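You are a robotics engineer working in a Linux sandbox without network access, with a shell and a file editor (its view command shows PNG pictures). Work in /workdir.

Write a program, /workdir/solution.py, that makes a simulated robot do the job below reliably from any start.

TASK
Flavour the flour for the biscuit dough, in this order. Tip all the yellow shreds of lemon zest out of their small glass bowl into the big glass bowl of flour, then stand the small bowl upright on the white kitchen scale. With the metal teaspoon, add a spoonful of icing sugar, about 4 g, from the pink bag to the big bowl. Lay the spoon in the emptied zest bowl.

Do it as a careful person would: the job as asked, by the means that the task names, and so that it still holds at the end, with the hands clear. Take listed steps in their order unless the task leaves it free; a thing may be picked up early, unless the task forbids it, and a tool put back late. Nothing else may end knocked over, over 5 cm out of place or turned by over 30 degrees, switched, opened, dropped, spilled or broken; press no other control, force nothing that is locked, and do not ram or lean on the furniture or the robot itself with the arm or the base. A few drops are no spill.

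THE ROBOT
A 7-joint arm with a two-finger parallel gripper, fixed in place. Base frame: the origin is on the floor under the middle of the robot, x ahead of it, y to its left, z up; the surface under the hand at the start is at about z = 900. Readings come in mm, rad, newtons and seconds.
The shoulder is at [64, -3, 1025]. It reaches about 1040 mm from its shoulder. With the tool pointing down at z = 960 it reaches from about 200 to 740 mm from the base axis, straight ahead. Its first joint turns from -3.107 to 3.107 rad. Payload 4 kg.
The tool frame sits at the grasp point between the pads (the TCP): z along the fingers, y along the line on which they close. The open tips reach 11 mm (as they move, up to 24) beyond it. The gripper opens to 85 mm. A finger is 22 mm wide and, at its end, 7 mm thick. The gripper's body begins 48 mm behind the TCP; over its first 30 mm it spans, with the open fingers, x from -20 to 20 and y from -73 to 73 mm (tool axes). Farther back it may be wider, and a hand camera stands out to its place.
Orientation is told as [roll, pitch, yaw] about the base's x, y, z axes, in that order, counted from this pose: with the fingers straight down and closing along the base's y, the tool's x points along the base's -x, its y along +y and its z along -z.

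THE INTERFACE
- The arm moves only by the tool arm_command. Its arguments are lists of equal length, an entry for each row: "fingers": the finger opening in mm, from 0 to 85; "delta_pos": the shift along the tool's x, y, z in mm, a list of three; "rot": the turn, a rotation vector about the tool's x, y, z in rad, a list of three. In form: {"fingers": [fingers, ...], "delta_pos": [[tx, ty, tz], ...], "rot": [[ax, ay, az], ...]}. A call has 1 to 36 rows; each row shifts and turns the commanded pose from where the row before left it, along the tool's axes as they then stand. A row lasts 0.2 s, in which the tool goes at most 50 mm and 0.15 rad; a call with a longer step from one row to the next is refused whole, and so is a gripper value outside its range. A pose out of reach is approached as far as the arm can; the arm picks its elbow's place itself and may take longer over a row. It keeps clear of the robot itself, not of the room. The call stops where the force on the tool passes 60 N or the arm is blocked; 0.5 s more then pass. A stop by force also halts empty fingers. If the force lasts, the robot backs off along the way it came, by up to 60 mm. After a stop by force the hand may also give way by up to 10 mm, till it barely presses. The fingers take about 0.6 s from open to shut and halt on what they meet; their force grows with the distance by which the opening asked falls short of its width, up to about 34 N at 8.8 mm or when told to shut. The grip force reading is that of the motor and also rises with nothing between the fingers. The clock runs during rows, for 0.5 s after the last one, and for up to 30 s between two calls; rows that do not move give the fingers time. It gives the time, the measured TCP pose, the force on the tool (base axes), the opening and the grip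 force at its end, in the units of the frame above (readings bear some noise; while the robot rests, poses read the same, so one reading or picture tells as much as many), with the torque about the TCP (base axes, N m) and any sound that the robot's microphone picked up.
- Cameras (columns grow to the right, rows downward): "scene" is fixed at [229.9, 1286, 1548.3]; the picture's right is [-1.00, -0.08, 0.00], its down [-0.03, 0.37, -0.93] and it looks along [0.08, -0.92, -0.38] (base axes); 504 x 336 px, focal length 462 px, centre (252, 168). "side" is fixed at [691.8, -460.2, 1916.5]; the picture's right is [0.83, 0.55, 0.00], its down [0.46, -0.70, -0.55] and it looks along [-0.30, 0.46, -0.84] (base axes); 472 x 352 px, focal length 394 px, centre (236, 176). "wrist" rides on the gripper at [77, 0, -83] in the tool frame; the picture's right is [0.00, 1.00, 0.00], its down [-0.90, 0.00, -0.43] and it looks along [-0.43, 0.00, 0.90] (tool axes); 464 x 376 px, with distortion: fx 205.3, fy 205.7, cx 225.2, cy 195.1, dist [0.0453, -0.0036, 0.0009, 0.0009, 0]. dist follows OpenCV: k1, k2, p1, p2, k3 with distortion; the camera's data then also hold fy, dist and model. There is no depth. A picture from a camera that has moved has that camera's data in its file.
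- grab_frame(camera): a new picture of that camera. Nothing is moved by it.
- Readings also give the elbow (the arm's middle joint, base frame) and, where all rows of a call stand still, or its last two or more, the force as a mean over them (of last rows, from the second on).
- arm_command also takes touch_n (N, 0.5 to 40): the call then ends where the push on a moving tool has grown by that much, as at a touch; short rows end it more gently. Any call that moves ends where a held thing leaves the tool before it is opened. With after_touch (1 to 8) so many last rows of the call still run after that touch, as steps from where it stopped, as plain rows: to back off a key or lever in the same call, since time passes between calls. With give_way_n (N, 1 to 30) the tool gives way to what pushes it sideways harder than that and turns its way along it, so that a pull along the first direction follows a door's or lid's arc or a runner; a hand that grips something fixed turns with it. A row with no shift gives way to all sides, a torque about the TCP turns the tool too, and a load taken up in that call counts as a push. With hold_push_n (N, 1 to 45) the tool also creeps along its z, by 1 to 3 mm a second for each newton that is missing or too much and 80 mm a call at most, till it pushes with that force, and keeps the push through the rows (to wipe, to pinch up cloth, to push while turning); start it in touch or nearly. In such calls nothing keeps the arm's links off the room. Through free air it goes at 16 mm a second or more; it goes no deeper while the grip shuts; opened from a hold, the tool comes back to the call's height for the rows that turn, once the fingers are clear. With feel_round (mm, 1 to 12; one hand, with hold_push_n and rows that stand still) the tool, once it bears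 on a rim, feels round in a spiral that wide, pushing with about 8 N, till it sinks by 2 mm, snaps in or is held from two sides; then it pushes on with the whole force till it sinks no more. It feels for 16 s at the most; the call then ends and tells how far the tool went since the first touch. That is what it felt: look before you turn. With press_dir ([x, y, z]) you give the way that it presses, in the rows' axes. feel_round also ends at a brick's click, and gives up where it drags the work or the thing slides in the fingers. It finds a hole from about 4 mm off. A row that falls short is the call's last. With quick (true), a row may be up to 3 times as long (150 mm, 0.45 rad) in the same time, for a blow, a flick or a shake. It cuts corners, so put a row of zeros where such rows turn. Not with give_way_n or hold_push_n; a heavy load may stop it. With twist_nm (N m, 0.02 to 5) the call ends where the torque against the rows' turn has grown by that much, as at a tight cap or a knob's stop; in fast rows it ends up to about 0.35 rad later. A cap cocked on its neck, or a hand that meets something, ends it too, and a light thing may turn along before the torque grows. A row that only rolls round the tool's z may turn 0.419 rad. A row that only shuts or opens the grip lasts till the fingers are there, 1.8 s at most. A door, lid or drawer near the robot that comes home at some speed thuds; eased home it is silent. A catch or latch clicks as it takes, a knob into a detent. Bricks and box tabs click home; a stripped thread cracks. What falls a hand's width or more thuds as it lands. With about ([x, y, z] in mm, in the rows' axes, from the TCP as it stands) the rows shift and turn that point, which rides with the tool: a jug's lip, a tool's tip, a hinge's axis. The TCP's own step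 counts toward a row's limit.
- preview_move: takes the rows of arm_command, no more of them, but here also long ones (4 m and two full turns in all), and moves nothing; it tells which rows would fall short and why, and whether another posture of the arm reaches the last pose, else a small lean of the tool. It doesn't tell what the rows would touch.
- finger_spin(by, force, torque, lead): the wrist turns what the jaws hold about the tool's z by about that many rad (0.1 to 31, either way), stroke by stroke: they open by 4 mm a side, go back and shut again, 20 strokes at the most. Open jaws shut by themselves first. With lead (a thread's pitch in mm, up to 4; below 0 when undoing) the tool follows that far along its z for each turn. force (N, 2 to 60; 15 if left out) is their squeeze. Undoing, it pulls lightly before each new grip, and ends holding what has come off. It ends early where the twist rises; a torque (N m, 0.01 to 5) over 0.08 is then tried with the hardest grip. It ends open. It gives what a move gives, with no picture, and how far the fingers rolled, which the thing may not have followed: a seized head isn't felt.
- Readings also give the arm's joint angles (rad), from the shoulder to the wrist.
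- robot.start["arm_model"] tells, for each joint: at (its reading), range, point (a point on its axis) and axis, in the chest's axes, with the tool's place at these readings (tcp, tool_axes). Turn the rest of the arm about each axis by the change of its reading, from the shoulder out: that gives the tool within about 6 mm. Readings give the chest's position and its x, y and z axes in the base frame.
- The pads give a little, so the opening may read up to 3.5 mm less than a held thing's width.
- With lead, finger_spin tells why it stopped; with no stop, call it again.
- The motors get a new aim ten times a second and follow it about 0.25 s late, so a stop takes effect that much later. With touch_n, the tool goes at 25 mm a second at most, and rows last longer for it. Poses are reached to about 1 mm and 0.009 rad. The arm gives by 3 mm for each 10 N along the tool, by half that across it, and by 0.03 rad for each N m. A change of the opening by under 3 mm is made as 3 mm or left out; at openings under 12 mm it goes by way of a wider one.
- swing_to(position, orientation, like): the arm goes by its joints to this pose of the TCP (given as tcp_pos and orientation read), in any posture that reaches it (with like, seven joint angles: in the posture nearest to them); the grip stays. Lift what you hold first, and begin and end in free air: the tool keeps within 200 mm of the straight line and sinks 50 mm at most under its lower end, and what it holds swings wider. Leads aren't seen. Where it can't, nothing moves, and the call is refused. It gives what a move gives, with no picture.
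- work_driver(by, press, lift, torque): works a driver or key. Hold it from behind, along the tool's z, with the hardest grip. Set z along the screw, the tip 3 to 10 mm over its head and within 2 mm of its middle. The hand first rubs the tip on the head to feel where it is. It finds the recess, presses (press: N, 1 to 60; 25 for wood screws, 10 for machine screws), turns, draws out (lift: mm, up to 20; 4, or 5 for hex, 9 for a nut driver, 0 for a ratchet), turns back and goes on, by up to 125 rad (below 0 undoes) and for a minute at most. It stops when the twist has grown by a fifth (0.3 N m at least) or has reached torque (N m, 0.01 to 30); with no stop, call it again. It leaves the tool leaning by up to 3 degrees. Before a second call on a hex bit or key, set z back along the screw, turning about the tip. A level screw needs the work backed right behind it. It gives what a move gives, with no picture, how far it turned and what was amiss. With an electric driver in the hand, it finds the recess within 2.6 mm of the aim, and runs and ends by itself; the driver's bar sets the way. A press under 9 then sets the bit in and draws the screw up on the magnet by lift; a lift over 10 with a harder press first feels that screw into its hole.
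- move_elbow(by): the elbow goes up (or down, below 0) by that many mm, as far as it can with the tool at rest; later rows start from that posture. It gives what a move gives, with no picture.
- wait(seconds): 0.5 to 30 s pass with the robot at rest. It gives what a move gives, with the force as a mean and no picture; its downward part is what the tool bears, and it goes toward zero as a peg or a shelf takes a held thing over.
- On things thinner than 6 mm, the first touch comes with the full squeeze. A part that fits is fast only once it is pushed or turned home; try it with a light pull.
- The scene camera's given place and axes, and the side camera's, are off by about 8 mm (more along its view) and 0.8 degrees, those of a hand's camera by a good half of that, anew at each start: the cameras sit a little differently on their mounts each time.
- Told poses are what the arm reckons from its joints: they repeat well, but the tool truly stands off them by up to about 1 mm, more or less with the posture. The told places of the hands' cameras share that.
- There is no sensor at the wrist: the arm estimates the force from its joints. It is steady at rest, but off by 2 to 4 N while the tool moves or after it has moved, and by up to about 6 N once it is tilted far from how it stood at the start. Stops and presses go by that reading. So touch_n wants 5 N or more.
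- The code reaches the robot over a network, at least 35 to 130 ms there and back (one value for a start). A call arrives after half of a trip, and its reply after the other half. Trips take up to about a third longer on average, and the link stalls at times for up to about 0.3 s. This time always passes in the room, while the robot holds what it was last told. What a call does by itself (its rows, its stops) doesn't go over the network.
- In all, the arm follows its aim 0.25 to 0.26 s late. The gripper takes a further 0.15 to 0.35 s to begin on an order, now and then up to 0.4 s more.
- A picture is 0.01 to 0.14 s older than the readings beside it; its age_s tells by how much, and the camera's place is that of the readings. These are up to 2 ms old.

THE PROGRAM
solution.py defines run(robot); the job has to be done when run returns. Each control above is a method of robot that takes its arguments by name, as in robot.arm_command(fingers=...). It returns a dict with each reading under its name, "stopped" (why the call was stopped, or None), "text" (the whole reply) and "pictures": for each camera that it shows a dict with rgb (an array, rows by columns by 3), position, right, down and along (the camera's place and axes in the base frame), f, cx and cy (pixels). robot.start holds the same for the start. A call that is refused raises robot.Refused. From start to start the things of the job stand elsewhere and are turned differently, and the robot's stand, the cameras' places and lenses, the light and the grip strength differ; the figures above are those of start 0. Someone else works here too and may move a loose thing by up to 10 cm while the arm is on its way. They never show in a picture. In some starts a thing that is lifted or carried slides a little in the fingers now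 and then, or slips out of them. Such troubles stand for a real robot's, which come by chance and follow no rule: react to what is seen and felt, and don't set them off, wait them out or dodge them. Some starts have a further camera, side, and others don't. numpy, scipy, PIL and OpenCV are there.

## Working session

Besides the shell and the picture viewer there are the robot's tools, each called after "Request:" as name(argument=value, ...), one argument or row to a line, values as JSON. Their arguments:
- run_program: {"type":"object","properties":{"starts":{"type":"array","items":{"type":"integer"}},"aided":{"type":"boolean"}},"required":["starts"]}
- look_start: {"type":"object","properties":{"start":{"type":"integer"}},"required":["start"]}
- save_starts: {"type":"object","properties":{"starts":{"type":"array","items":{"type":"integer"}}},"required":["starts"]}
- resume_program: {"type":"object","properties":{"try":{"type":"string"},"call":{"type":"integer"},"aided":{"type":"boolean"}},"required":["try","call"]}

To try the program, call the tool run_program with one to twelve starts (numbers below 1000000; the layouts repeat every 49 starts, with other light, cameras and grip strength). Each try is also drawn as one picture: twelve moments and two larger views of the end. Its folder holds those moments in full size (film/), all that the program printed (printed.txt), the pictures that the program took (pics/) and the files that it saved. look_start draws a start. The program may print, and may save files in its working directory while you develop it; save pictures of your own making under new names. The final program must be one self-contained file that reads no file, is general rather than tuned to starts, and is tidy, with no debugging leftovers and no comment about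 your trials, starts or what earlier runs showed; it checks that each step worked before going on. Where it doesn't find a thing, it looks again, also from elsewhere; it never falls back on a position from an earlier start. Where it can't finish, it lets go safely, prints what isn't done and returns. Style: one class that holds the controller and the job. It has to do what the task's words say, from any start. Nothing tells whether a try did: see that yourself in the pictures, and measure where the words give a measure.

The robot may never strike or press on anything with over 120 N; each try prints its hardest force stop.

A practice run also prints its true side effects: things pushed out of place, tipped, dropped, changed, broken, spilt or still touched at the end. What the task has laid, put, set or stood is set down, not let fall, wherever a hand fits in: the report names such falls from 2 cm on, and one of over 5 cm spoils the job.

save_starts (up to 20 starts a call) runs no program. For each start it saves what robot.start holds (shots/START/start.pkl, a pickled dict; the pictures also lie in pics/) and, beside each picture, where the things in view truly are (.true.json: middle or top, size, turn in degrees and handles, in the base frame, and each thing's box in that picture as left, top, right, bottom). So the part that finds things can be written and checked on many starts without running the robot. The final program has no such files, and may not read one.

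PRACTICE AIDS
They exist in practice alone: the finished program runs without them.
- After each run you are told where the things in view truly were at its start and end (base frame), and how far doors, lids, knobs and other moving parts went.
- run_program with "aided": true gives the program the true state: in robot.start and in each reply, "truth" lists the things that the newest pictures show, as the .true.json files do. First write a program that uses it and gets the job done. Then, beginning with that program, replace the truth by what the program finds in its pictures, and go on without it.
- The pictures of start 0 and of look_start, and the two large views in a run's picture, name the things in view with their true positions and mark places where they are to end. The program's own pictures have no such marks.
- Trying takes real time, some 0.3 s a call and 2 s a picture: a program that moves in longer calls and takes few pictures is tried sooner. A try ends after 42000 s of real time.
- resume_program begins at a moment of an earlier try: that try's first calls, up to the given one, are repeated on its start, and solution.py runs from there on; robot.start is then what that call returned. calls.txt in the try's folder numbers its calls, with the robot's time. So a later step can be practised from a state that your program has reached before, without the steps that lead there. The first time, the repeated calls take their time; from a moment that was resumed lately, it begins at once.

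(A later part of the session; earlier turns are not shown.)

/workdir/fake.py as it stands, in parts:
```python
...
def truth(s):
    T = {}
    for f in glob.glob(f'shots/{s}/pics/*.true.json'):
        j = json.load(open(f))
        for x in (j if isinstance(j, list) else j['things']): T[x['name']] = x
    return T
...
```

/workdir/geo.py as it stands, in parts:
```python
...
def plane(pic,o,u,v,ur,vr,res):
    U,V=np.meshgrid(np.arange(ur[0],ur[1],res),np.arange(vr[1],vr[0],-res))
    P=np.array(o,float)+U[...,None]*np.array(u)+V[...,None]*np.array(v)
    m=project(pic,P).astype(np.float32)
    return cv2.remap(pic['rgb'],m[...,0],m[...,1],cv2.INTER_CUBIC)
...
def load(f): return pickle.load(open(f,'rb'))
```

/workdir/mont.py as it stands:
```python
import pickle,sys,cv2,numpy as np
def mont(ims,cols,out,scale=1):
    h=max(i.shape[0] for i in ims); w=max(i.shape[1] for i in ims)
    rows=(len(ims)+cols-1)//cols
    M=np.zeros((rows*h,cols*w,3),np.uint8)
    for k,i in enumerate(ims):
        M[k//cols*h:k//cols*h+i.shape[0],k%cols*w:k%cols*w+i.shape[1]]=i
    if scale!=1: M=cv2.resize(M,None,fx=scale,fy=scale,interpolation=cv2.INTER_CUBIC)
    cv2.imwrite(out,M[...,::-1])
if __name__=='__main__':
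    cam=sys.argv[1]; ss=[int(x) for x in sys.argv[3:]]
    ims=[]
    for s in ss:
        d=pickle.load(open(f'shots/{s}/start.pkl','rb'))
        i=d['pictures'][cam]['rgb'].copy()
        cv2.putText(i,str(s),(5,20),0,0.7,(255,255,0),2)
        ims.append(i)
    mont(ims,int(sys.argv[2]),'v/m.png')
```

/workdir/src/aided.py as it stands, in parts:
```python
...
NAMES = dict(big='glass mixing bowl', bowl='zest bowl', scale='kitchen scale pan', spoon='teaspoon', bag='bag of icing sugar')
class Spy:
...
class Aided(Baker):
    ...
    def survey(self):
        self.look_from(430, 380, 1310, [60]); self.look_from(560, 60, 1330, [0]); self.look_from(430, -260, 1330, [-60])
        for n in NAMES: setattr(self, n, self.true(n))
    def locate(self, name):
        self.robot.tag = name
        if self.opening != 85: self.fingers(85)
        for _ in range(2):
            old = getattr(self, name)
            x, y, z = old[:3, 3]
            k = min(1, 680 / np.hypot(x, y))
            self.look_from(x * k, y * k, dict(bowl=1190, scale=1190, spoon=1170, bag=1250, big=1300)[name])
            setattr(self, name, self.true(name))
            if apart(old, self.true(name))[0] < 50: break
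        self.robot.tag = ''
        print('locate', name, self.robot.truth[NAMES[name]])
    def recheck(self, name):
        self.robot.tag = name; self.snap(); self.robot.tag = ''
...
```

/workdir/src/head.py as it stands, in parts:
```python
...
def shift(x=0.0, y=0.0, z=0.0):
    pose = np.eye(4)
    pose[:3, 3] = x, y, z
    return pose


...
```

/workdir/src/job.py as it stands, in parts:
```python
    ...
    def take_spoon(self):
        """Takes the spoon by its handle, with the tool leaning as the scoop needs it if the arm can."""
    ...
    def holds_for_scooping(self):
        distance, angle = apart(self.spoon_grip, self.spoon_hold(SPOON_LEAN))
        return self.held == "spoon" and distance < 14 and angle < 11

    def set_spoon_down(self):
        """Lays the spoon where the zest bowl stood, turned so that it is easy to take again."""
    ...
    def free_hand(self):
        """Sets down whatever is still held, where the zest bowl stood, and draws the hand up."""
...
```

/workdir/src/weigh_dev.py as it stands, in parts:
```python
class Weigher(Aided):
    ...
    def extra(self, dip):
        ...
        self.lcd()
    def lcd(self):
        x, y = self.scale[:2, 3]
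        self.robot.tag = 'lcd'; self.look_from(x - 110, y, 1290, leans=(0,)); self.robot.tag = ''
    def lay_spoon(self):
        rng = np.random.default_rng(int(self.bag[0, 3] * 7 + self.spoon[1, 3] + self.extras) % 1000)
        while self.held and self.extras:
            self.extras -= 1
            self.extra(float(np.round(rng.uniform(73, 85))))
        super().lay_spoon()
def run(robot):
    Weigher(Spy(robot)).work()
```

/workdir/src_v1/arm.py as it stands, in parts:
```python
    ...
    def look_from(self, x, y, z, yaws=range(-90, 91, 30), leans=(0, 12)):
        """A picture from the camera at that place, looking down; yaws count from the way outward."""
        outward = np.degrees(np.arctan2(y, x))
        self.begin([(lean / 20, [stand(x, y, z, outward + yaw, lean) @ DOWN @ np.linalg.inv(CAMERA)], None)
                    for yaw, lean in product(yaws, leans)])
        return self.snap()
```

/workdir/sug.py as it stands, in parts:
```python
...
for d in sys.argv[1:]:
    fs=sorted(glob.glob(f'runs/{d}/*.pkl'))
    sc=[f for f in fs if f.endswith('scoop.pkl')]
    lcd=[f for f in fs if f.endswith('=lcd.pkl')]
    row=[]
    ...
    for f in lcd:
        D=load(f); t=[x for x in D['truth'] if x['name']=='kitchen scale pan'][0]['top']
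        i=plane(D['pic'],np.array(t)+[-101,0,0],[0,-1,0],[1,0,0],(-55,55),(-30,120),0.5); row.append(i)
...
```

View /workdir/v/m.png

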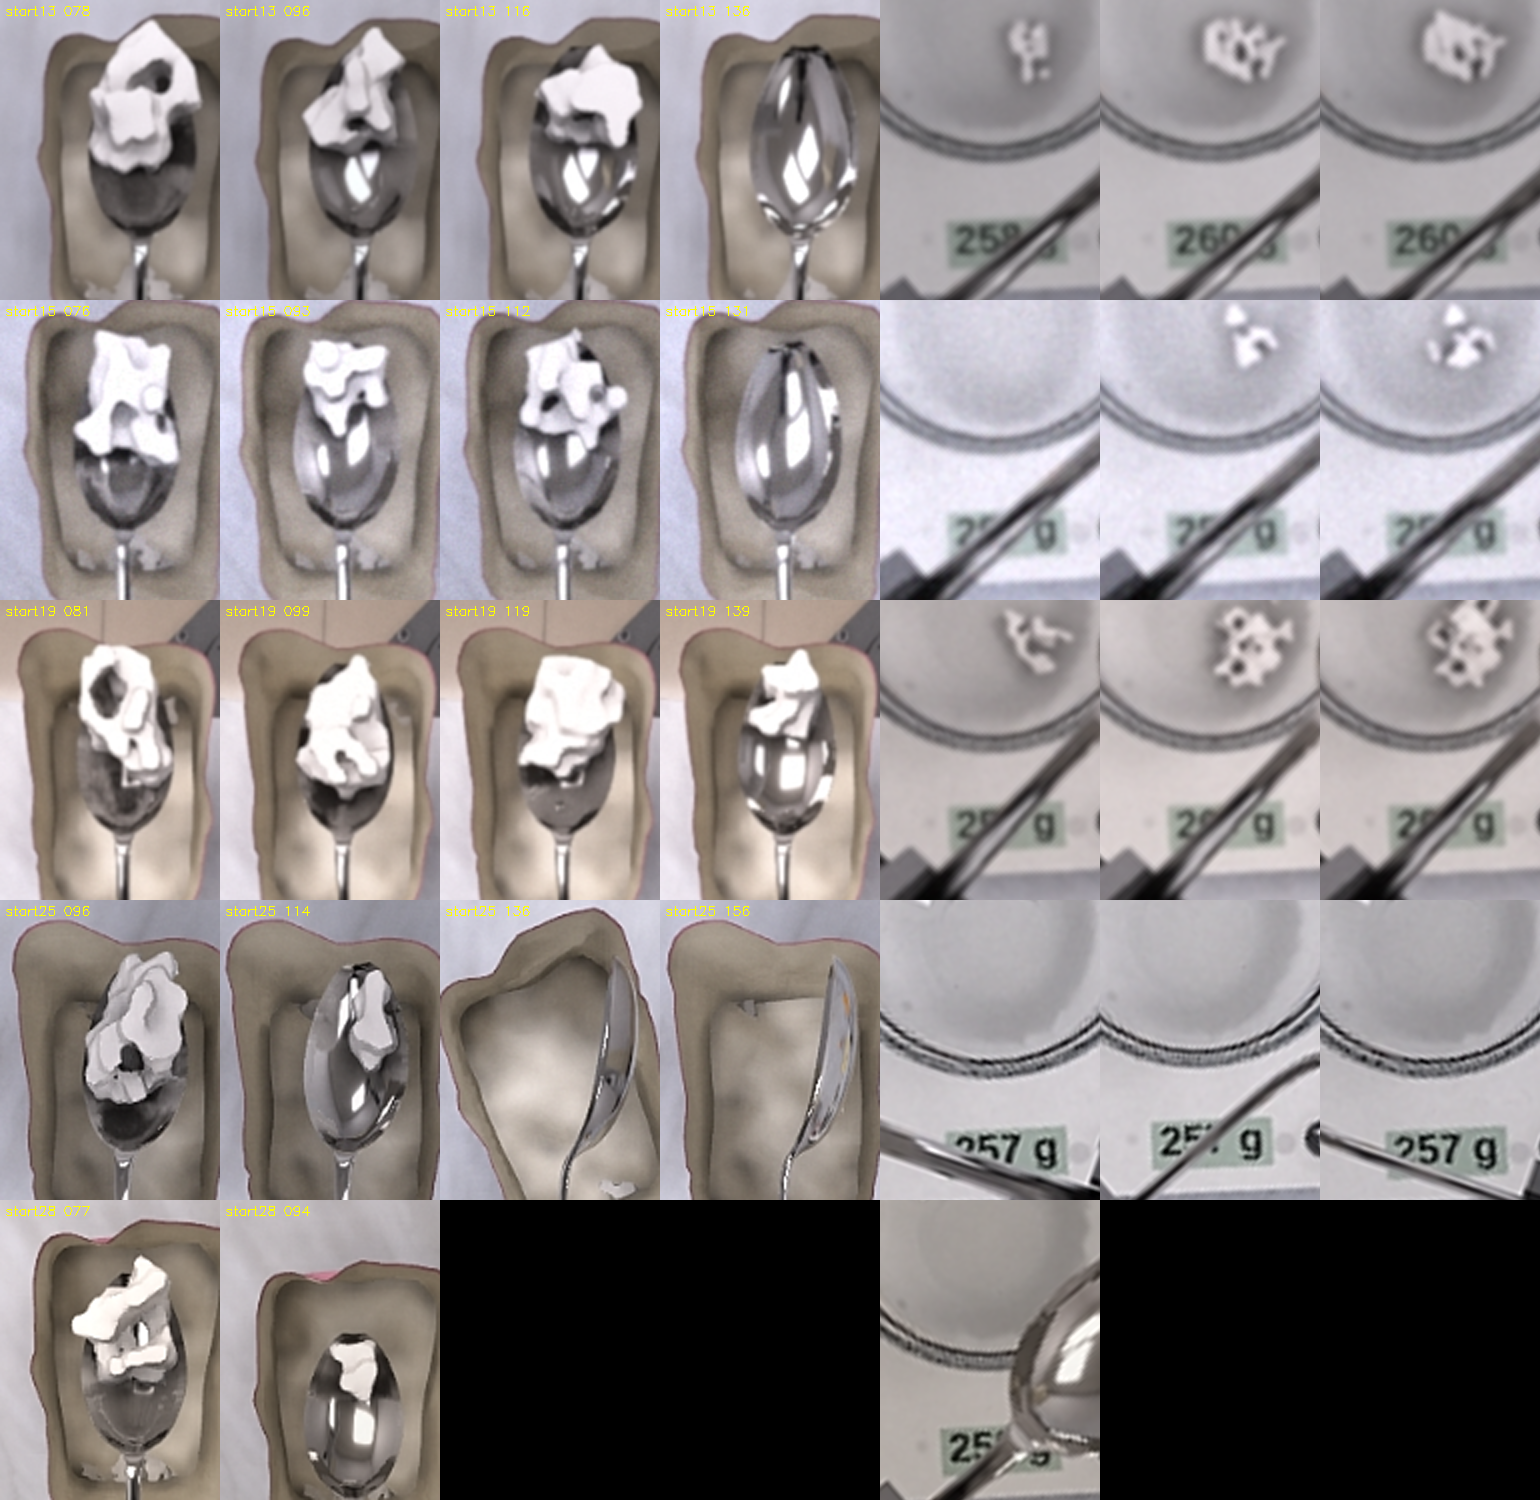

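```bash
cd /workdir && cat > lcd.py <<'EOF'
import pickle,glob,sys,cv2,numpy as np,re
from mont import mont
from geo import *
ims=[]
for d in sys.argv[1:]:
    fs=sorted(glob.glob(f'runs/{d}/*.pkl'))
    lcd=[f for f in fs if f.endswith('=lcd.pkl') or ('stand_bowl.locate' in f) or ('lay_spoon.locate' in f)]
    row=[]
    for f in lcd[:6]:
        D=load(f); t=[x for x in D['truth'] if x['name']=='kitchen scale pan'][0]['top']
        i=plane(D['pic'],np.array(t)+[-101,0,0],[0,-1,0],[1,0,0],(-40,40),(-22,22),0.35)
        cv2.putText(i,d[4:]+' '+f.split('/')[2][:3],(5,15),0,0.45,(255,0,0),1); row.append(i)
    row+= [np.zeros_like(row[0])]*(6-len(row)); ims+=row
mont(ims,6,'v/m.png',1)
EOF
python lcd.py 020_start13 020_start15 020_start19 020_start25 020_start28 019_start6 019_start9
python - <<'EOF'
import glob,pickle
for d in ('020_start25','020_start26','020_start28'):
    for f in sorted(glob.glob(f'/workdir/runs/{d}/*.pkl')):
        if 'gauge' in f or '=spoon' in f:
            D=pickle.load(open(f,'rb')); t=[x for x in D['truth'] if x['name']=='teaspoon']
            print(d,f.split('/')[-1][:50],t and (t[0]['tilt'],t[0]['centre']),D['reading']['width'])
EOF
```

```text
020_start25 055_add_sugar.take_spoon.locate.look_from=spoon.pk (0, [401.0, 497.0, 907.0]) 85.1
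020_start25 060_add_sugar.take_spoon.confirm.recheck=spoon.pkl (13, [337.0, 487.0, 907.0]) 24.9
020_start25 071_add_sugar.take_spoon.locate.look_from=spoon.pk (13, [337.0, 487.0, 907.0]) 85.1
020_start25 076_add_sugar.take_spoon.confirm.recheck=spoon.pkl (13, [337.0, 487.0, 907.0]) 24.0
020_start25 080_add_sugar.take_spoon.confirm.recheck=spoon.pkl (13, [337.0, 487.0, 907.0]) 24.0
020_start25 083_add_sugar.take_spoon.gauge_spoon.pkl (15, [336.0, 488.0, 942.0]) 7.9
020_start25 089_add_sugar.scoop.gauge_spoon.pkl (16, [377.0, -395.0, 1100.0]) 7.9
020_start25 107_lay_spoon.extra.scoop.gauge_spoon.pkl (17, [378.0, -393.0, 1101.0]) 7.9
020_start25 129_lay_spoon.extra.scoop.gauge_spoon.pkl (19, [412.0, -329.0, 1101.0]) 7.9
020_start25 149_lay_spoon.extra.scoop.gauge_spoon.pkl (87, [380.0, -395.0, 1102.0]) 2.9
020_start25 171_lay_spoon.lay_spoon.gauge_spoon.pkl (92, [668.0, 99.0, 1051.0]) 2.9
020_start26 053_add_sugar.take_spoon.locate.look_from=spoon.pk (0, [384.0, 365.0, 907.0]) 85.3
020_start26 058_add_sugar.take_spoon.confirm.recheck=spoon.pkl (0, [384.0, 365.0, 907.0]) 23.9
020_start26 062_add_sugar.take_spoon.confirm.recheck=spoon.pkl (0, [384.0, 365.0, 907.0]) 23.9
020_start26 065_add_sugar.take_spoon.gauge_spoon.pkl (0, [384.0, 365.0, 941.0]) 8.3
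020_start26 075_add_sugar.take_spoon.locate.look_from=spoon.pk (13, [397.0, 421.0, 907.0]) 84.8
020_start26 080_add_sugar.take_spoon.confirm.recheck=spoon.pkl (13, [397.0, 421.0, 907.0]) 23.9
020_start26 084_add_sugar.take_spoon.confirm.recheck=spoon.pkl (13, [397.0, 421.0, 907.0]) 23.9
020_start26 087_add_sugar.take_spoon.gauge_spoon.pkl (14, [397.0, 421.0, 943.0]) 8.1
020_start26 093_add_sugar.scoop.gauge_spoon.pkl (26, [435.0, -366.0, 1109.0]) 8.1
020_start26 110_lay_spoon.extra.scoop.gauge_spoon.pkl (91, [435.0, -366.0, 1108.0]) 2.9
020_start26 130_lay_spoon.extra.scoop.gauge_spoon.pkl (92, [435.0, -365.0, 1105.0]) 2.9
020_start28 053_add_sugar.take_spoon.locate.look_from=spoon.pk (0, [388.0, 428.0, 907.0]) 85.3
020_start28 058_add_sugar.take_spoon.confirm.recheck=spoon.pkl (0, [388.0, 428.0, 907.0]) 24.8
020_start28 062_add_sugar.take_spoon.confirm.recheck=spoon.pkl (0, [388.0, 428.0, 907.0]) 24.8
020_start28 065_add_sugar.take_spoon.gauge_spoon.pkl (0, [387.0, 428.0, 943.0]) 8.0
020_start28 071_add_sugar.scoop.gauge_spoon.pkl (15, [439.0, -332.0, 1109.0]) 8.0
020_start28 088_lay_spoon.extra.scoop.gauge_spoon.pkl (16, [446.0, -331.0, 1110.0]) 7.6
020_start28 107_lay_spoon.extra.scoop.gauge_spoon.pkl (22, [451.0, -330.0, 1109.0]) 6.7
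020_start28 123_lay_spoon.lay_spoon.take_spoon.locate.look_fro (5, [330.0, 110.0, 907.0]) 85.3
020_start28 128_lay_spoon.lay_spoon.take_spoon.confirm.recheck (5, [330.0, 110.0, 907.0]) 23.5
020_start28 132_lay_spoon.lay_spoon.take_spoon.confirm.recheck (5, [330.0, 110.0, 907.0]) 23.5
020_start28 135_lay_spoon.lay_spoon.take_spoon.gauge_spoon.pkl (3, [330.0, 110.0, 943.0]) 8.0
020_start28 145_lay_spoon.lay_spoon.take_spoon.locate.look_fro (5, [544.0, 256.0, 907.0]) 85.3
020_start28 150_lay_spoon.lay_spoon.take_spoon.confirm.recheck (5, [544.0, 256.0, 907.0]) 23.9
020_start28 154_lay_spoon.lay_spoon.take_spoon.confirm.recheck (5, [544.0, 256.0, 907.0]) 23.9
020_start28 157_lay_spoon.lay_spoon.take_spoon.gauge_spoon.pkl (3, [544.0, 256.0, 943.0]) 8.0
020_start28 162_lay_spoon.lay_spoon.gauge_spoon.pkl (34, [666.0, 126.0, 1052.0]) 8.0
```

View /workdir/v/m.png

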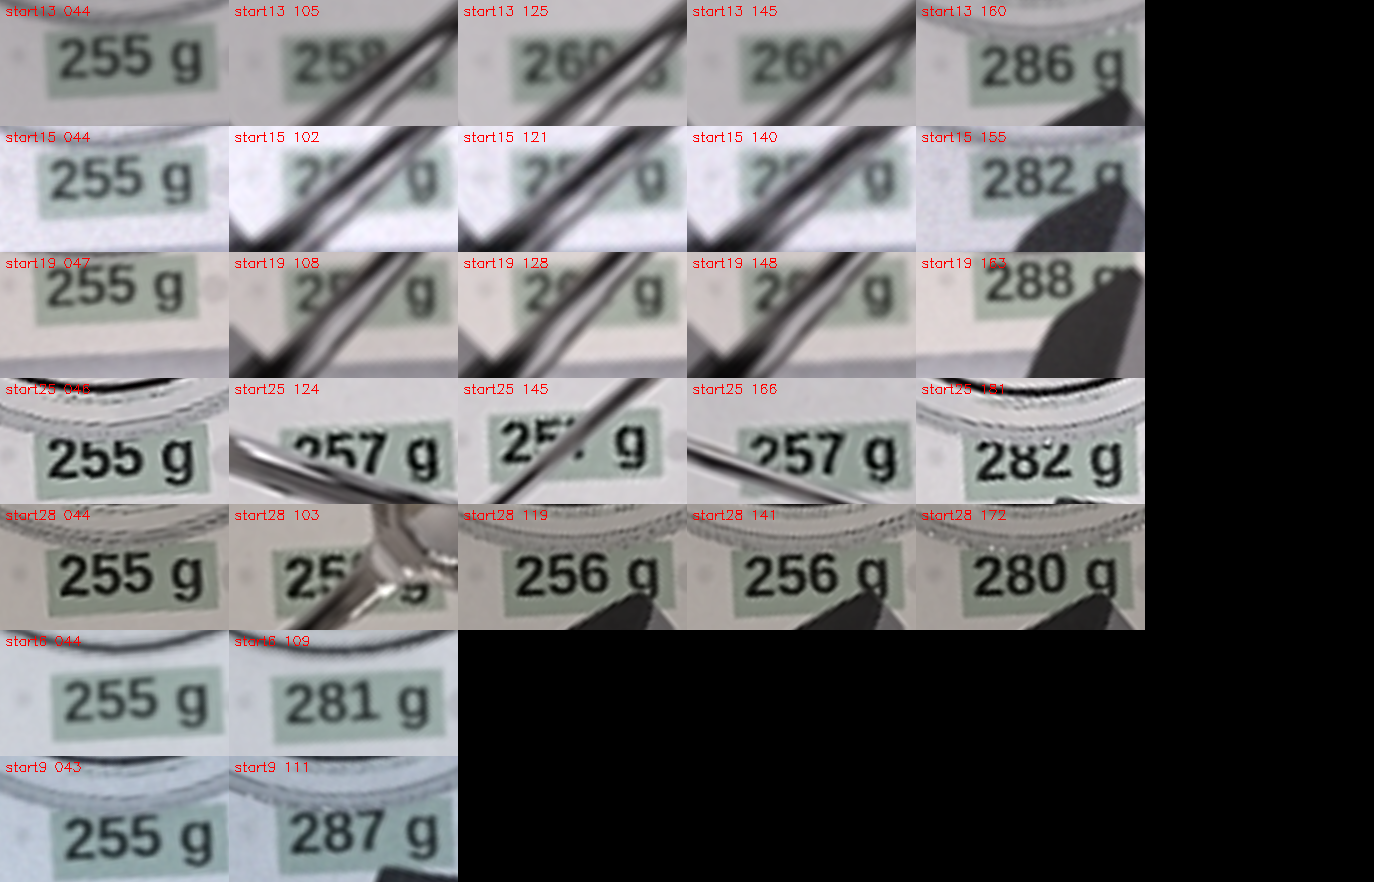

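```bash
cd /workdir && python - <<'EOF'
w=open('src/weigh_dev.py').read()
w=w[:w.index("    def lcd(self):")]+'''    def lcd(self):
        x, y = self.scale[:2, 3]
        self.robot.tag = 'lcd'; self.look_from(x - 130, y + 110, 1270, yaws=(-25,), leans=(0,)); self.robot.tag = ''
    def work(self):
        self.survey(); self.spare_place = self.bowl[:2, 3]; self.bowl = shift(*self.scale[:2, 3], 885)
        rng = np.random.default_rng(int(self.bag[0, 3] * 7 + self.spoon[1, 3]) % 1000)
        dips = list(np.round(np.array([80, 74, 70, 66, 62]) + rng.uniform(-3, 3, 5)))
        for _ in range(12):
            try:
                if not dips: break
                if not self.held:
                    self.locate('bag'); self.take_spoon()
                    if not self.holds_for_scooping(): self.set_spoon_down(); self.take_spoon()
                self.extra(dips[0]); dips.pop(0)
            except RuntimeError as e:
                print(e); self.free_hand()
def run(robot):
    Weigher(Spy(robot)).work()
'''
open('src/weigh_dev.py','w').write(w)
a=open('src/aided.py').read()
a=a.replace("        print('locate', name, self.robot.truth[NAMES[name]])\n","        if name == 'spoon' and self.robot.truth['teaspoon']['tilt']: print('spoon tilt', self.robot.truth['teaspoon']['tilt'])\n")
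open('src/aided.py','w').write(a)
EOF
cat src/head.py src/arm.py src/job.py src/aided.py src/weigh_dev.py > solution.py; python fake.py 34 35 37 38 39 40 46 47 | grep -v EXTRA | cut -c1-60
```

```text
34 ok [(15.0, '', 0.0), ((180, 5), '', 0.3), ((180, 5), '', 
35 ok [(15.0, '', 0.0), ((0, 15), '', 0.3), ((0, 15), '', 0.
37 ok [(15.0, '', 0.0), ((0, 5), '', 0.3), ((0, 5), '', 0.3)
38 ok [(15.0, '', 0.0), ((-20, 5), '', 0.3), ((-20, 5), '', 
39 ok [(15.0, '', 0.0), ((180, 15), '', 0.3), ((190, 15), ''
40 ok [(15.0, '', 0.0), ((0, 5), '', 0.4), ((0, 5), '', 0.4)
46 ok [(15.0, '', 0.0), ((0, 15), '', 0.4), ((0, 15), '', 0.
47 ok [(15.0, '', 0.0), ((180, 25), '', 0.2), ((160, 5), '',
```

Request:
run_program(
  starts=[34,35,37,38,39,40,46,47],
  aided=true,
)

```text
start 34: the program ran to its end; ended at 386 s after 232 calls; force stops 0; side effects: spilled 4 ml or g; teaspoon was dropped, not set down; something was spilt; picture: runs/021_start34/film.png
truly, at the start (base frame, mm): zest bowl middle [345.0, 195.0, 933.0], turned -107.0 degrees; glass mixing bowl middle [480.0, -130.0, 959.0], turned -90.0 degrees; kitchen scale pan top [653.0, 106.0, 918.0], turned -87.0 degrees; teaspoon middle [380.0, 411.0, 907.0], turned 40.0 degrees; bag of icing sugar middle [321.0, -317.0, 969.0], turned 7.0 degrees; kitchen scale tare button middle [552.0, 45.0, 919.0], slid to -0.0 (shut 0.0, open 2.0); kitchen scale middle [635.0, 105.0, 909.0], turned -87.0 degrees
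truly, at the end (base frame, mm): zest bowl middle [345.0, 195.0, 933.0], turned -107.0 degrees; glass mixing bowl middle [480.0, -130.0, 959.0], turned -90.0 degrees; kitchen scale pan top [653.0, 106.0, 918.0], turned -87.0 degrees; teaspoon middle [694.0, 162.0, 925.0], turned -36.0 degrees; bag of icing sugar middle [321.0, -317.0, 969.0], turned 7.0 degrees; kitchen scale middle [635.0, 105.0, 909.0], turned -87.0 degrees; pastry brush middle [650.0, 310.0, 906.0], turned -2.0 degrees; kitchen scale tare button middle [552.0, 45.0, 919.0], slid to -0.0 (shut 0.0, open 2.0); icing bowl middle [855.0, 195.0, 927.0], turned -90.0 degrees; filling bowl middle [850.0, 50.0, 927.0], turned -90.0 degrees; ring biscuit middle [798.0, 390.0, 909.0], turned -5.0 degrees; round biscuit middle [840.0, 366.0, 909.0], turned -90.0 degrees; biscuit dough middle [600.0, 450.0, 912.0]; ring biscuit middle [798.0, 439.0, 909.0], turned -22.0 degrees; biscuit plate middle [840.0, 415.0, 912.0], turned -90.0 degrees; round biscuit middle [882.0, 390.0, 909.0], turned -74.0 degrees
truly, parts that move: kitchen scale tare button slides from 0 (shut) to 2 (open) mm: -0 at the start, -0 to -0 on the way, -0 at the end; cooker front left knob turns from 180 (shut) to 0 (open) degrees: 180 at the start, 180 to 180 on the way, 180 at the end
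MOVED spoon 9.219544457292887 {'name': 'teaspoon', 'centre': [382.0, 402.0, 907.0], 'size': [140.0, 29.0, 14.0], 'yaw': 40.0, 'tilt': 8, 'foot_top_z': [898.0, 917.0], 'handles': [[367.0, 390.0, 907.0]]}
MOVED spoon 71.61355654967916 {'name': 'teaspoon', 'centre': [398.0, 330.0, 907.0], 'size': [140.0, 29.0, 14.0], 'yaw': 43.0, 'tilt': 18, 'foot_top_z': [896.0, 919.0], 'handles': [[384.0, 317.0, 907.0]]}
spoon has moved
spoon tilt 18
EXTRA dip 77.0
EXTRA dip 74.0
SLID [ 0.3  3.7 -4.8] 87.91094051242183 w 2.4
EXTRA dip 69.0
SLID [ 0.4  0.3 -4.9] 88.96666912094096 w 2.4
the held thing left the tool; the commanded pose is now the measured one
spoon tilt 18
the fingers did not get down beside the spoon
spoon tilt 18
the fingers did not get down beside the spoon
spoon tilt 18
the fingers did not get down beside the spoon
spoon tilt 18
the fingers did not get down beside the spoon
spoon tilt 18
the fingers did not get down beside the spoon
spoon tilt 18
the fingers did not get down beside the spoon
spoon tilt 18
the fingers did not get down beside the spoon
spoon tilt 18
the fingers did not get down beside the spoon

start 35: the program ran to its end; ended at 384 s after 216 calls; force stops 0; side effects: spilled 7 ml or g; something was spilt; picture: runs/021_start35/film.png
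truly, at the start (base frame, mm): zest bowl middle [402.0, 113.0, 933.0], turned 2.0 degrees; glass mixing bowl middle [480.0, -130.0, 959.0], turned -90.0 degrees; kitchen scale pan top [653.0, 106.0, 918.0], turned -87.0 degrees; teaspoon middle [383.0, 407.0, 907.0], turned -154.0 degrees; bag of icing sugar middle [327.0, -329.0, 969.0], turned 158.0 degrees
truly, at the end (base frame, mm): zest bowl middle [409.0, 127.0, 933.0], turned 6.0 degrees; glass mixing bowl middle [480.0, -130.0, 959.0], turned -90.0 degrees; kitchen scale pan top [653.0, 106.0, 918.0], turned -87.0 degrees; teaspoon middle [412.0, 143.0, 941.0], turned -101.0 degrees; bag of icing sugar middle [327.0, -329.0, 969.0], turned 158.0 degrees; kitchen scale tare button middle [552.0, 45.0, 919.0], slid to -0.0 (shut 0.0, open 2.0); kitchen scale middle [635.0, 105.0, 909.0], turned -87.0 degrees; pastry brush middle [650.0, 310.0, 906.0], turned -2.0 degrees; biscuit dough middle [600.0, 450.0, 912.0]
truly, parts that move: kitchen scale tare button slides from 0 (shut) to 2 (open) mm: -0 at the start, -0 to -0 on the way, -0 at the end; top baking unit drawer slides from 0 (shut) to 475 (open) mm: 0 at the start, 0 to 0 on the way, 0 at the end; cooker front left knob turns from 180 (shut) to 0 (open) degrees: 180 at the start, 180 to 180 on the way, 180 at the end
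EXTRA dip 78.0
EXTRA dip 77.0
SLID [-5.1  1.  -3.7] 6.171887338539289 w 7.6
EXTRA dip 70.0
SLID [-15.1  -0.8  -5.4] 12.016056848873594 w 6.8
the spoon has slid too far in the fingers
spoon tilt 31
the fingers did not get down beside the spoon
spoon tilt 31
the fingers did not get down beside the spoon
spoon tilt 31
the fingers did not get down beside the spoon
spoon tilt 31
the fingers did not get down beside the spoon
spoon tilt 31
the fingers did not get down beside the spoon
spoon tilt 31
the fingers did not get down beside the spoon
spoon tilt 31
the fingers did not get down beside the spoon
spoon tilt 31
the fingers did not get down beside the spoon
spoon tilt 31
the fingers did not get down beside the spoon

start 37: the program ran to its end; ended at 323 s after 195 calls; force stops 0; side effects: none; picture: runs/021_start37/film.png
truly, at the start (base frame, mm): zest bowl middle [390.0, 80.0, 933.0], turned -90.0 degrees; glass mixing bowl middle [480.0, -180.0, 959.0], turned -90.0 degrees; kitchen scale pan top [653.0, 56.0, 918.0], turned -87.0 degrees; teaspoon middle [347.0, 369.0, 907.0], turned 94.0 degrees; bag of icing sugar middle [293.0, -279.0, 969.0], turned 85.0 degrees; kitchen scale tare button middle [552.0, -4.0, 919.0], slid to -0.0 (shut 0.0, open 2.0)
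truly, at the end (base frame, mm): zest bowl middle [387.0, 80.0, 933.0], turned -89.0 degrees; glass mixing bowl middle [480.0, -180.0, 959.0], turned -90.0 degrees; kitchen scale pan top [654.0, 56.0, 918.0], turned -87.0 degrees; teaspoon middle [501.0, 107.0, 908.0], turned 98.0 degrees; bag of icing sugar middle [293.0, -279.0, 969.0], turned 85.0 degrees; kitchen scale tare button middle [553.0, -4.0, 919.0], slid to -0.0 (shut 0.0, open 2.0); kitchen scale middle [636.0, 55.0, 909.0], turned -87.0 degrees; pastry brush middle [650.0, 260.0, 906.0], turned -2.0 degrees; biscuit dough middle [600.0, 400.0, 912.0]; filling bowl middle [850.0, 0.0, 927.0], turned -90.0 degrees; icing bowl middle [855.0, 145.0, 927.0], turned -90.0 degrees; ring biscuit middle [798.0, 340.0, 909.0], turned -5.0 degrees
truly, parts that move: kitchen scale tare button slides from 0 (shut) to 2 (open) mm: -0 at the start, -0 to -0 on the way, -0 at the end; top baking unit drawer slides from 0 (shut) to 475 (open) mm: 0 at the start, 0 to 0 on the way, 0 at the end; right baking cupboard door turns from 0 (shut) to 108 (open) degrees: 0 at the start, 0 to 0 on the way, 0 at the end
EXTRA dip 78.0
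the held thing left the tool; the commanded pose is now the measured one
spoon tilt 176
the fingers did not get down beside the spoon
spoon tilt 176
the fingers did not get down beside the spoon
spoon tilt 176
the fingers did not get down beside the spoon
spoon tilt 176
the fingers did not get down beside the spoon
spoon tilt 176
the fingers did not get down beside the spoon
spoon tilt 176
the fingers did not get down beside the spoon
spoon tilt 176
the fingers did not get down beside the spoon
spoon tilt 176
the fingers did not get down beside the spoon
spoon tilt 176
the fingers did not get down beside the spoon
spoon tilt 176
the fingers did not get down beside the spoon
spoon tilt 176
the fingers did not get down beside the spoon

start 38: the program ran to its end; ended at 360 s after 214 calls; force stops 0; side effects: none; picture: runs/021_start38/film.png
truly, at the start (base frame, mm): zest bowl middle [361.0, 95.0, 933.0], turned 91.0 degrees; glass mixing bowl middle [480.0, -130.0, 959.0], turned -90.0 degrees; kitchen scale pan top [653.0, 106.0, 918.0], turned -87.0 degrees; teaspoon middle [388.0, 427.0, 907.0], turned -160.0 degrees; bag of icing sugar middle [283.0, -178.0, 969.0], turned 109.0 degrees; kitchen scale tare button middle [552.0, 46.0, 919.0], slid to -0.0 (shut 0.0, open 2.0); kitchen scale middle [635.0, 105.0, 909.0], turned -87.0 degrees
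truly, at the end (base frame, mm): zest bowl middle [386.0, 41.0, 933.0], turned 70.0 degrees; glass mixing bowl middle [480.0, -130.0, 959.0], turned -90.0 degrees; kitchen scale pan top [653.0, 106.0, 918.0], turned -87.0 degrees; teaspoon middle [384.0, 15.0, 943.0], turned 81.0 degrees; bag of icing sugar middle [283.0, -178.0, 969.0], turned 109.0 degrees; kitchen scale tare button middle [552.0, 46.0, 919.0], slid to -0.0 (shut 0.0, open 2.0); kitchen scale middle [635.0, 105.0, 909.0], turned -87.0 degrees; pastry brush middle [650.0, 310.0, 906.0], turned -2.0 degrees; top baking unit drawer middle [484.0, -238.0, 771.0], slid to 0.0 (shut 0.0, open 475.0)
truly, parts that move: kitchen scale tare button slides from 0 (shut) to 2 (open) mm: -0 at the start, -0 to -0 on the way, -0 at the end; top baking unit drawer slides from 0 (shut) to 475 (open) mm: 0 at the start, 0 to 0 on the way, 0 at the end; second baking unit drawer slides from 0 (shut) to 475 (open) mm: 0 at the start, 0 to 0 on the way, 0 at the end
MOVED spoon 54.61910176751263 {'name': 'teaspoon', 'centre': [377.0, 478.0, 907.0], 'size': [140.0, 29.0, 14.0], 'yaw': -163.0, 'tilt': 3, 'foot_top_z': [899.0, 915.0], 'handles': [[396.0, 484.0, 907.0]]}
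spoon has moved
EXTRA dip 77.0
stopped in row 4: the held thing left the tool; the commanded pose is now the measured one
spoon tilt 5
stopped in row 5: the held thing left the tool; the commanded pose is now the measured one
spoon tilt 33
the fingers did not get down beside the spoon
spoon tilt 32
the fingers did not get down beside the spoon
spoon tilt 34
the fingers did not get down beside the spoon
spoon tilt 34
MOVED spoon 3.2595165348260866 {'name': 'teaspoon', 'centre': [383.0, 44.0, 944.0], 'size': [140.0, 29.0, 14.0], 'yaw': 92.0, 'tilt': 34, 'foot_top_z': [899.0, 989.0], 'handles': [[384.0, 28.0, 955.0]]}
the fingers did not get down beside the spoon
spoon tilt 34
the fingers did not get down beside the spoon
spoon tilt 34
the fingers did not get down beside the spoon
spoon tilt 34
the arm has no way to do that
spoon tilt 34
the arm has no way to do that
spoon tilt 34
the arm has no way to do that

start 39: the program ran to its end; ended at 209 s after 126 calls; force stops 0; side effects: teaspoon on the floor; teaspoon was dropped, not set down; picture: runs/021_start39/film.png
truly, at the start (base frame, mm): zest bowl middle [390.0, 80.0, 933.0], turned -90.0 degrees; glass mixing bowl middle [480.0, -180.0, 959.0], turned -90.0 degrees; kitchen scale pan top [653.0, 56.0, 918.0], turned -87.0 degrees; teaspoon middle [482.0, 349.0, 907.0], turned -75.0 degrees; bag of icing sugar middle [335.0, -379.0, 969.0], turned -95.0 degrees; kitchen scale tare button middle [552.0, -5.0, 919.0], slid to -0.0 (shut 0.0, open 2.0); kitchen scale middle [635.0, 55.0, 909.0], turned -87.0 degrees
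truly, at the end (base frame, mm): zest bowl middle [390.0, 80.0, 933.0], turned -90.0 degrees; glass mixing bowl middle [480.0, -180.0, 959.0], turned -90.0 degrees; kitchen scale pan top [653.0, 56.0, 918.0], turned -87.0 degrees; teaspoon middle [130.0, -967.0, 7.0], turned -179.0 degrees; bag of icing sugar middle [335.0, -379.0, 969.0], turned -95.0 degrees
truly, parts that move: kitchen scale tare button slides from 0 (shut) to 2 (open) mm: -0 at the start, -0 to -0 on the way, -0 at the end; cooker front left knob turns from 180 (shut) to 0 (open) degrees: 180 at the start, 180 to 180 on the way, 180 at the end; top baking unit drawer slides from 0 (shut) to 475 (open) mm: 0 at the start, 0 to 0 on the way, 0 at the end
MOVED spoon 31.44848044441304 {'name': 'teaspoon', 'centre': [485.0, 380.0, 907.0], 'size': [140.0, 29.0, 14.0], 'yaw': -74.0, 'tilt': 1, 'foot_top_z': [900.0, 914.0], 'handles': [[480.0, 399.0, 907.0]]}
spoon has moved
spoon tilt 13
SLID [ 0.4  0.  -7.2] 18.7783338582092 w 8.0
EXTRA dip 81.0
the held thing left the tool; the commanded pose is now the measured one
spoon tilt 18
the arm has no way to do that
spoon tilt 18
the arm has no way to do that
spoon tilt 18
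the arm has no way to do that
spoon tilt 18
the arm has no way to do that
spoon tilt 18
the arm has no way to do that
spoon tilt 18
the arm has no way to do that
spoon tilt 18
the arm has no way to do that
spoon tilt 18
the arm has no way to do that
spoon tilt 18
the arm has no way to do that
spoon tilt 18
the arm has no way to do that

start 40: the program ran to its end; ended at 420 s after 225 calls; force stops 0; side effects: spilled 10 ml or g; something was spilt; picture: runs/021_start40/film.png
truly, at the start (base frame, mm): zest bowl middle [383.0, 160.0, 933.0], turned 147.0 degrees; glass mixing bowl middle [480.0, -130.0, 959.0], turned -90.0 degrees; kitchen scale pan top [653.0, 106.0, 918.0], turned -87.0 degrees; teaspoon middle [316.0, 456.0, 907.0], turned -80.0 degrees; bag of icing sugar middle [321.0, -336.0, 969.0], turned -139.0 degrees
truly, at the end (base frame, mm): zest bowl middle [345.0, 260.0, 933.0], turned 159.0 degrees; glass mixing bowl middle [480.0, -130.0, 959.0], turned -90.0 degrees; kitchen scale pan top [653.0, 106.0, 918.0], turned -87.0 degrees; teaspoon middle [319.0, 273.0, 943.0], turned 18.0 degrees; bag of icing sugar middle [321.0, -336.0, 969.0], turned -140.0 degrees; kitchen scale tare button middle [552.0, 46.0, 919.0], slid to -0.0 (shut 0.0, open 2.0); biscuit dough middle [600.0, 450.0, 912.0]; pastry brush middle [650.0, 310.0, 906.0], turned -2.0 degrees; kitchen scale middle [635.0, 105.0, 909.0], turned -87.0 degrees
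truly, parts that move: kitchen scale tare button slides from 0 (shut) to 2 (open) mm: -0 at the start, -0 to -0 on the way, -0 at the end; top baking unit drawer slides from 0 (shut) to 475 (open) mm: 0 at the start, 0 to 0 on the way, 0 at the end; cooker front left knob turns from 180 (shut) to 0 (open) degrees: 180 at the start, 180 to 180 on the way, 180 at the end; right baking cupboard door turns from 0 (shut) to 108 (open) degrees: 0 at the start, 0 to 0 on the way, 0 at the end
EXTRA dip 78.0
EXTRA dip 76.0
SLID [-5.  -0.9  0.5] -0.08783014423666913 w 8.1
EXTRA dip 70.0
SLID [-4.6  0.5  0.6] 1.195721250245568 w 7.5
EXTRA dip 65.0
SLID [-6.5  0.5 -1.1] 3.198323387057439 w 7.2
the spoon has slid too far in the fingers
spoon tilt 7
the fingers did not get down beside the spoon
spoon tilt 35
MOVED spoon 4.47213595499958 {'name': 'teaspoon', 'centre': [396.0, 198.0, 942.0], 'size': [140.0, 29.0, 14.0], 'yaw': -100.0, 'tilt': 16, 'foot_top_z': [916.0, 967.0], 'handles': [[400.0, 217.0, 947.0]]}
the fingers did not get down beside the spoon
spoon tilt 36
the fingers did not get down beside the spoon
spoon tilt 38
the fingers did not get down beside the spoon
spoon tilt 35
the fingers did not get down beside the spoon
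spoon tilt 38
the fingers did not get down beside the spoon
spoon tilt 33
the fingers did not get down beside the spoon
spoon tilt 35
the fingers did not get down beside the spoon

start 46: the program ran to its end; ended at 267 s after 135 calls; force stops 0; side effects: spilled 19 ml or g; teaspoon is still touched; something was spilt; picture: runs/021_start46/film.png
truly, at the start (base frame, mm): zest bowl middle [411.0, 96.0, 933.0], turned -173.0 degrees; glass mixing bowl middle [480.0, -130.0, 959.0], turned -90.0 degrees; kitchen scale pan top [653.0, 106.0, 918.0], turned -87.0 degrees; teaspoon middle [297.0, 443.0, 907.0], turned -84.0 degrees; bag of icing sugar middle [401.0, -337.0, 969.0], turned -162.0 degrees
truly, at the end (base frame, mm): zest bowl middle [411.0, 96.0, 933.0], turned -173.0 degrees; glass mixing bowl middle [480.0, -130.0, 959.0], turned -90.0 degrees; kitchen scale pan top [653.0, 106.0, 918.0], turned -87.0 degrees; teaspoon middle [525.0, 217.0, 1152.0], turned -5.0 degrees; bag of icing sugar middle [401.0, -337.0, 969.0], turned -162.0 degrees; kitchen scale tare button middle [552.0, 45.0, 919.0], slid to -0.0 (shut 0.0, open 2.0); kitchen scale middle [635.0, 105.0, 909.0], turned -87.0 degrees; pastry brush middle [650.0, 310.0, 906.0], turned -2.0 degrees; biscuit dough middle [600.0, 450.0, 912.0]; ring biscuit middle [798.0, 390.0, 909.0], turned -5.0 degrees; icing bowl middle [855.0, 195.0, 927.0], turned -90.0 degrees
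truly, parts that move: kitchen scale tare button slides from 0 (shut) to 2 (open) mm: -0 at the start, -0 to -0 on the way, -0 at the end; top baking unit drawer slides from 0 (shut) to 475 (open) mm: 0 at the start, 0 to 0 on the way, 0 at the end; cooker front left knob turns from 180 (shut) to 0 (open) degrees: 180 at the start, 180 to 180 on the way, 180 at the end
EXTRA dip 82.0
EXTRA dip 73.0
EXTRA dip 68.0
EXTRA dip 64.0
EXTRA dip 61.0

start 47: the program ran to its end; ended at 350 s after 155 calls; force stops 0; side effects: spilled 22 ml or g; teaspoon is still touched; something was spilt; picture: runs/021_start47/film.png
truly, at the start (base frame, mm): zest bowl middle [397.0, 164.0, 933.0], turned 81.0 degrees; glass mixing bowl middle [480.0, -80.0, 959.0], turned -90.0 degrees; kitchen scale pan top [653.0, 156.0, 918.0], turned -87.0 degrees; teaspoon middle [306.0, 412.0, 907.0], turned -127.0 degrees; bag of icing sugar middle [344.0, -295.0, 969.0], turned -46.0 degrees
truly, at the end (base frame, mm): zest bowl middle [397.0, 164.0, 933.0], turned 81.0 degrees; glass mixing bowl middle [480.0, -80.0, 959.0], turned -90.0 degrees; kitchen scale pan top [653.0, 156.0, 918.0], turned -87.0 degrees; teaspoon middle [524.0, 266.0, 1149.0], turned 2.0 degrees; bag of icing sugar middle [344.0, -295.0, 969.0], turned -46.0 degrees; kitchen scale tare button middle [552.0, 96.0, 919.0], slid to -0.0 (shut 0.0, open 2.0); kitchen scale middle [635.0, 155.0, 909.0], turned -87.0 degrees; pastry brush middle [650.0, 360.0, 906.0], turned -2.0 degrees; biscuit dough middle [600.0, 500.0, 912.0]; ring biscuit middle [798.0, 440.0, 909.0], turned -5.0 degrees; icing bowl middle [855.0, 245.0, 927.0], turned -90.0 degrees
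truly, parts that move: kitchen scale tare button slides from 0 (shut) to 2 (open) mm: -0 at the start, -0 to -0 on the way, -0 at the end; cooker front left knob turns from 180 (shut) to 0 (open) degrees: 180 at the start, 180 to 180 on the way, 180 at the end; cooker back left knob turns from 180 (shut) to 0 (open) degrees: 180 at the start, 180 to 180 on the way, 180 at the end
MOVED spoon 21.400934559032695 {'name': 'teaspoon', 'centre': [319.0, 429.0, 907.0], 'size': [140.0, 29.0, 14.0], 'yaw': -127.0, 'tilt': 0, 'foot_top_z': [900.0, 914.0], 'handles': [[331.0, 444.0, 907.0]]}
spoon has moved
EXTRA dip 77.0
59 swing_to REFUSED it found no way there; nothing moved [ 0.54  0.15 -0.23  1.33  0.36  1.26 -0.78] extra/lcd/look_from/begin/swing
EXTRA dip 72.0
83 swing_to REFUSED it found no way there; nothing moved [ 0.54  0.15 -0.23  1.33  0.36  1.26 -0.78] extra/lcd/look_from/begin/swing
EXTRA dip 73.0
107 swing_to REFUSED it found no way there; nothing moved [ 0.54  0.15 -0.23  1.33  0.36  1.26 -0.78] extra/lcd/look_from/begin/swing
EXTRA dip 68.0
EXTRA dip 60.0
```

```bash
cd /workdir && for s in 34 37 38 39; do echo == $s; grep -B5 -E "left the tool" runs/021_start$s/log.txt | sed -E 's/q \[[^]]*\]//; s/like \[[^]]*\]//; s/the commanded.*now the//' | cut -c1-170; done; grep -B4 "left the tool" runs/020_start28/log.txt | sed -E 's/q \[[^]]*\]//' | cut -c1-150; tail -5 runs/021_start39/calls.txt | cut -c1-300; grep -i -n "left" runs/021_start39/calls.txt | cut -c1-600
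```

```text
== 34
103 arm_c t203 [ 652.  178. 1069.] F [1.9, -1.1, -2.1] w 2.4     extra/move
104 arm_c t206 [ 649.  107. 1038.] F [2.0, -2.4, -2.3] w 2.4     extra/empty_spoon/move
105 arm_c t208 [ 649.  108. 1039.] F [2.6, -0.8, -1.2] w 2.4     extra/empty_spoon/move
106 arm_c t210 [ 653.  177. 1070.] F [2.1, -1.9, -3.5] w 2.4     extra/move
107 arm_c t212 [ 653.  178. 1199.] F [1.4, -1.2, -3.1] w 2.4     extra/lcd/look_from/begin/rise/move
108 swing t215 [ 524.  224. 1211.] F [1.8, -1.6, -0.7] w 0.0   the held thing left the tool;    extra/lcd/look_from/begin/swing
== 37
19 arm_c t50 [350. 336. 926.] F [-1.0, -0.6, 0.1] w 24.5   stopped in row 12: the force on the tool changed by as much   take_spoon/move
20 arm_c t51 [350. 336. 926.] F [-1.0, -0.6, -0.1] w 24.5     take_spoon/move
22 arm_c t52 [350. 336. 926.] F [-0.9, 0.0, 0.7] w 8.5     take_spoon/fingers/move
23 arm_c t54 [349. 336. 962.] F [-0.6, 0.4, -1.2] w 8.5     take_spoon/move
25 arm_c t57 [ 349.  335. 1201.] F [-1.8, 0.3, 0.7] w 8.5     extra/scoop/begin/rise/move
26 swing t59 [ 412.  212. 1197.] F [-1.6, 2.4, -0.1] w 0.0   the held thing left the tool;    extra/scoop/begin/swing
== 38
33 arm_c t70 [408. 487. 940.] F [0.1, 1.9, -0.3] w 23.8     take_spoon/move
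34 arm_c t74 [408. 488. 926.] F [1.7, 1.9, 0.3] w 23.8   stopped in row 13: the force on the tool changed by as much   take_spoon/move
35 arm_c t74 [408. 488. 926.] F [1.9, 1.8, -0.3] w 23.8     take_spoon/move
37 arm_c t76 [408. 488. 926.] F [1.4, 1.7, -0.8] w 7.9     take_spoon/fingers/move
38 arm_c t78 [409. 488. 961.] F [3.7, -0.1, -2.3] w 7.9     take_spoon/move
40 arm_c t79 [ 409.  487. 1047.] F [0.7, 0.4, -1.2] w 0.0   stopped in row 4: the held thing left the tool; the commande  extra/scoop/begin/rise/move
--
57 arm_c t108 [429. 494. 970.] F [-0.3, -2.1, 0.6] w 23.8     take_spoon/begin/move
59 arm_c t109 [429. 494. 938.] F [1.0, 2.6, 1.3] w 23.8     take_spoon/move
60 arm_c t113 [429. 494. 924.] F [0.7, 1.9, 0.2] w 23.8   stopped in row 13: the force on the tool changed by as much   take_spoon/move
61 arm_c t113 [429. 494. 924.] F [0.9, 2.1, -0.4] w 23.8     take_spoon/move
63 arm_c t115 [429. 494. 924.] F [1.0, 2.0, 0.2] w 7.9     take_spoon/fingers/move
64 arm_c t117 [429. 494. 959.] F [0.5, 0.6, -1.2] w 0.0   stopped in row 5: the held thing left the tool; the commande  take_spoon/move
== 39
35 arm_c t65 [479. 434. 926.] F [0.5, -1.0, 0.9] w 23.4     take_spoon/move
37 arm_c t67 [479. 434. 926.] F [1.3, -0.5, 2.0] w 8.0     take_spoon/fingers/move
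38 arm_c t69 [479. 435. 961.] F [2.3, -0.1, 0.6] w 8.0     take_spoon/move
40 arm_c t72 [ 478.  435. 1200.] F [-0.4, -0.4, -0.3] w 8.0     extra/scoop/begin/rise/move
41 swing t79 [ 511.  -33. 1201.] F [1.8, 0.2, 0.6] w 8.0     extra/scoop/begin/swing
42 swing t86 [ 334. -435. 1200.] F [0.7, -0.3, -1.1] w 0.0   the held thing left the tool;    extra/scoop/begin/swing
131 arm_c t240 [322. 142. 926.] F [-0.1, -1.4, 1.1] w 23.5     lay_spoon/lay_spoon/take_spoon/move
133 arm_c t242 [321. 142. 926.] F [-0.1, -1.2, 1.1] w 8.0     lay_spoon/lay_spoon/take_spoon/fingers/move
134 arm_c t243 [320. 142. 962.] F [0.1, 0.0, -0.9] w 8.0     lay_spoon/lay_spoon/take_spoon/move
136 arm_c t246 [ 321.  142. 1201.] F [-0.3, 0.7, -1.2] w 8.0     lay_spoon/lay_spoon/begin/rise/move
137 swing t248 [ 516.  186. 1222.] F [3.4, -1.6, -4.2] w 0.0  like [ 0.09  0.51 -0.    0.79 -0.27  1.45 -2.18] the held thing left the tool; the comma
122 204.4 s swing_to
123 205.4 s arm_command
124 205.5 s grab_frame
125 207.5 s arm_command
126 208.5 s arm_command
```

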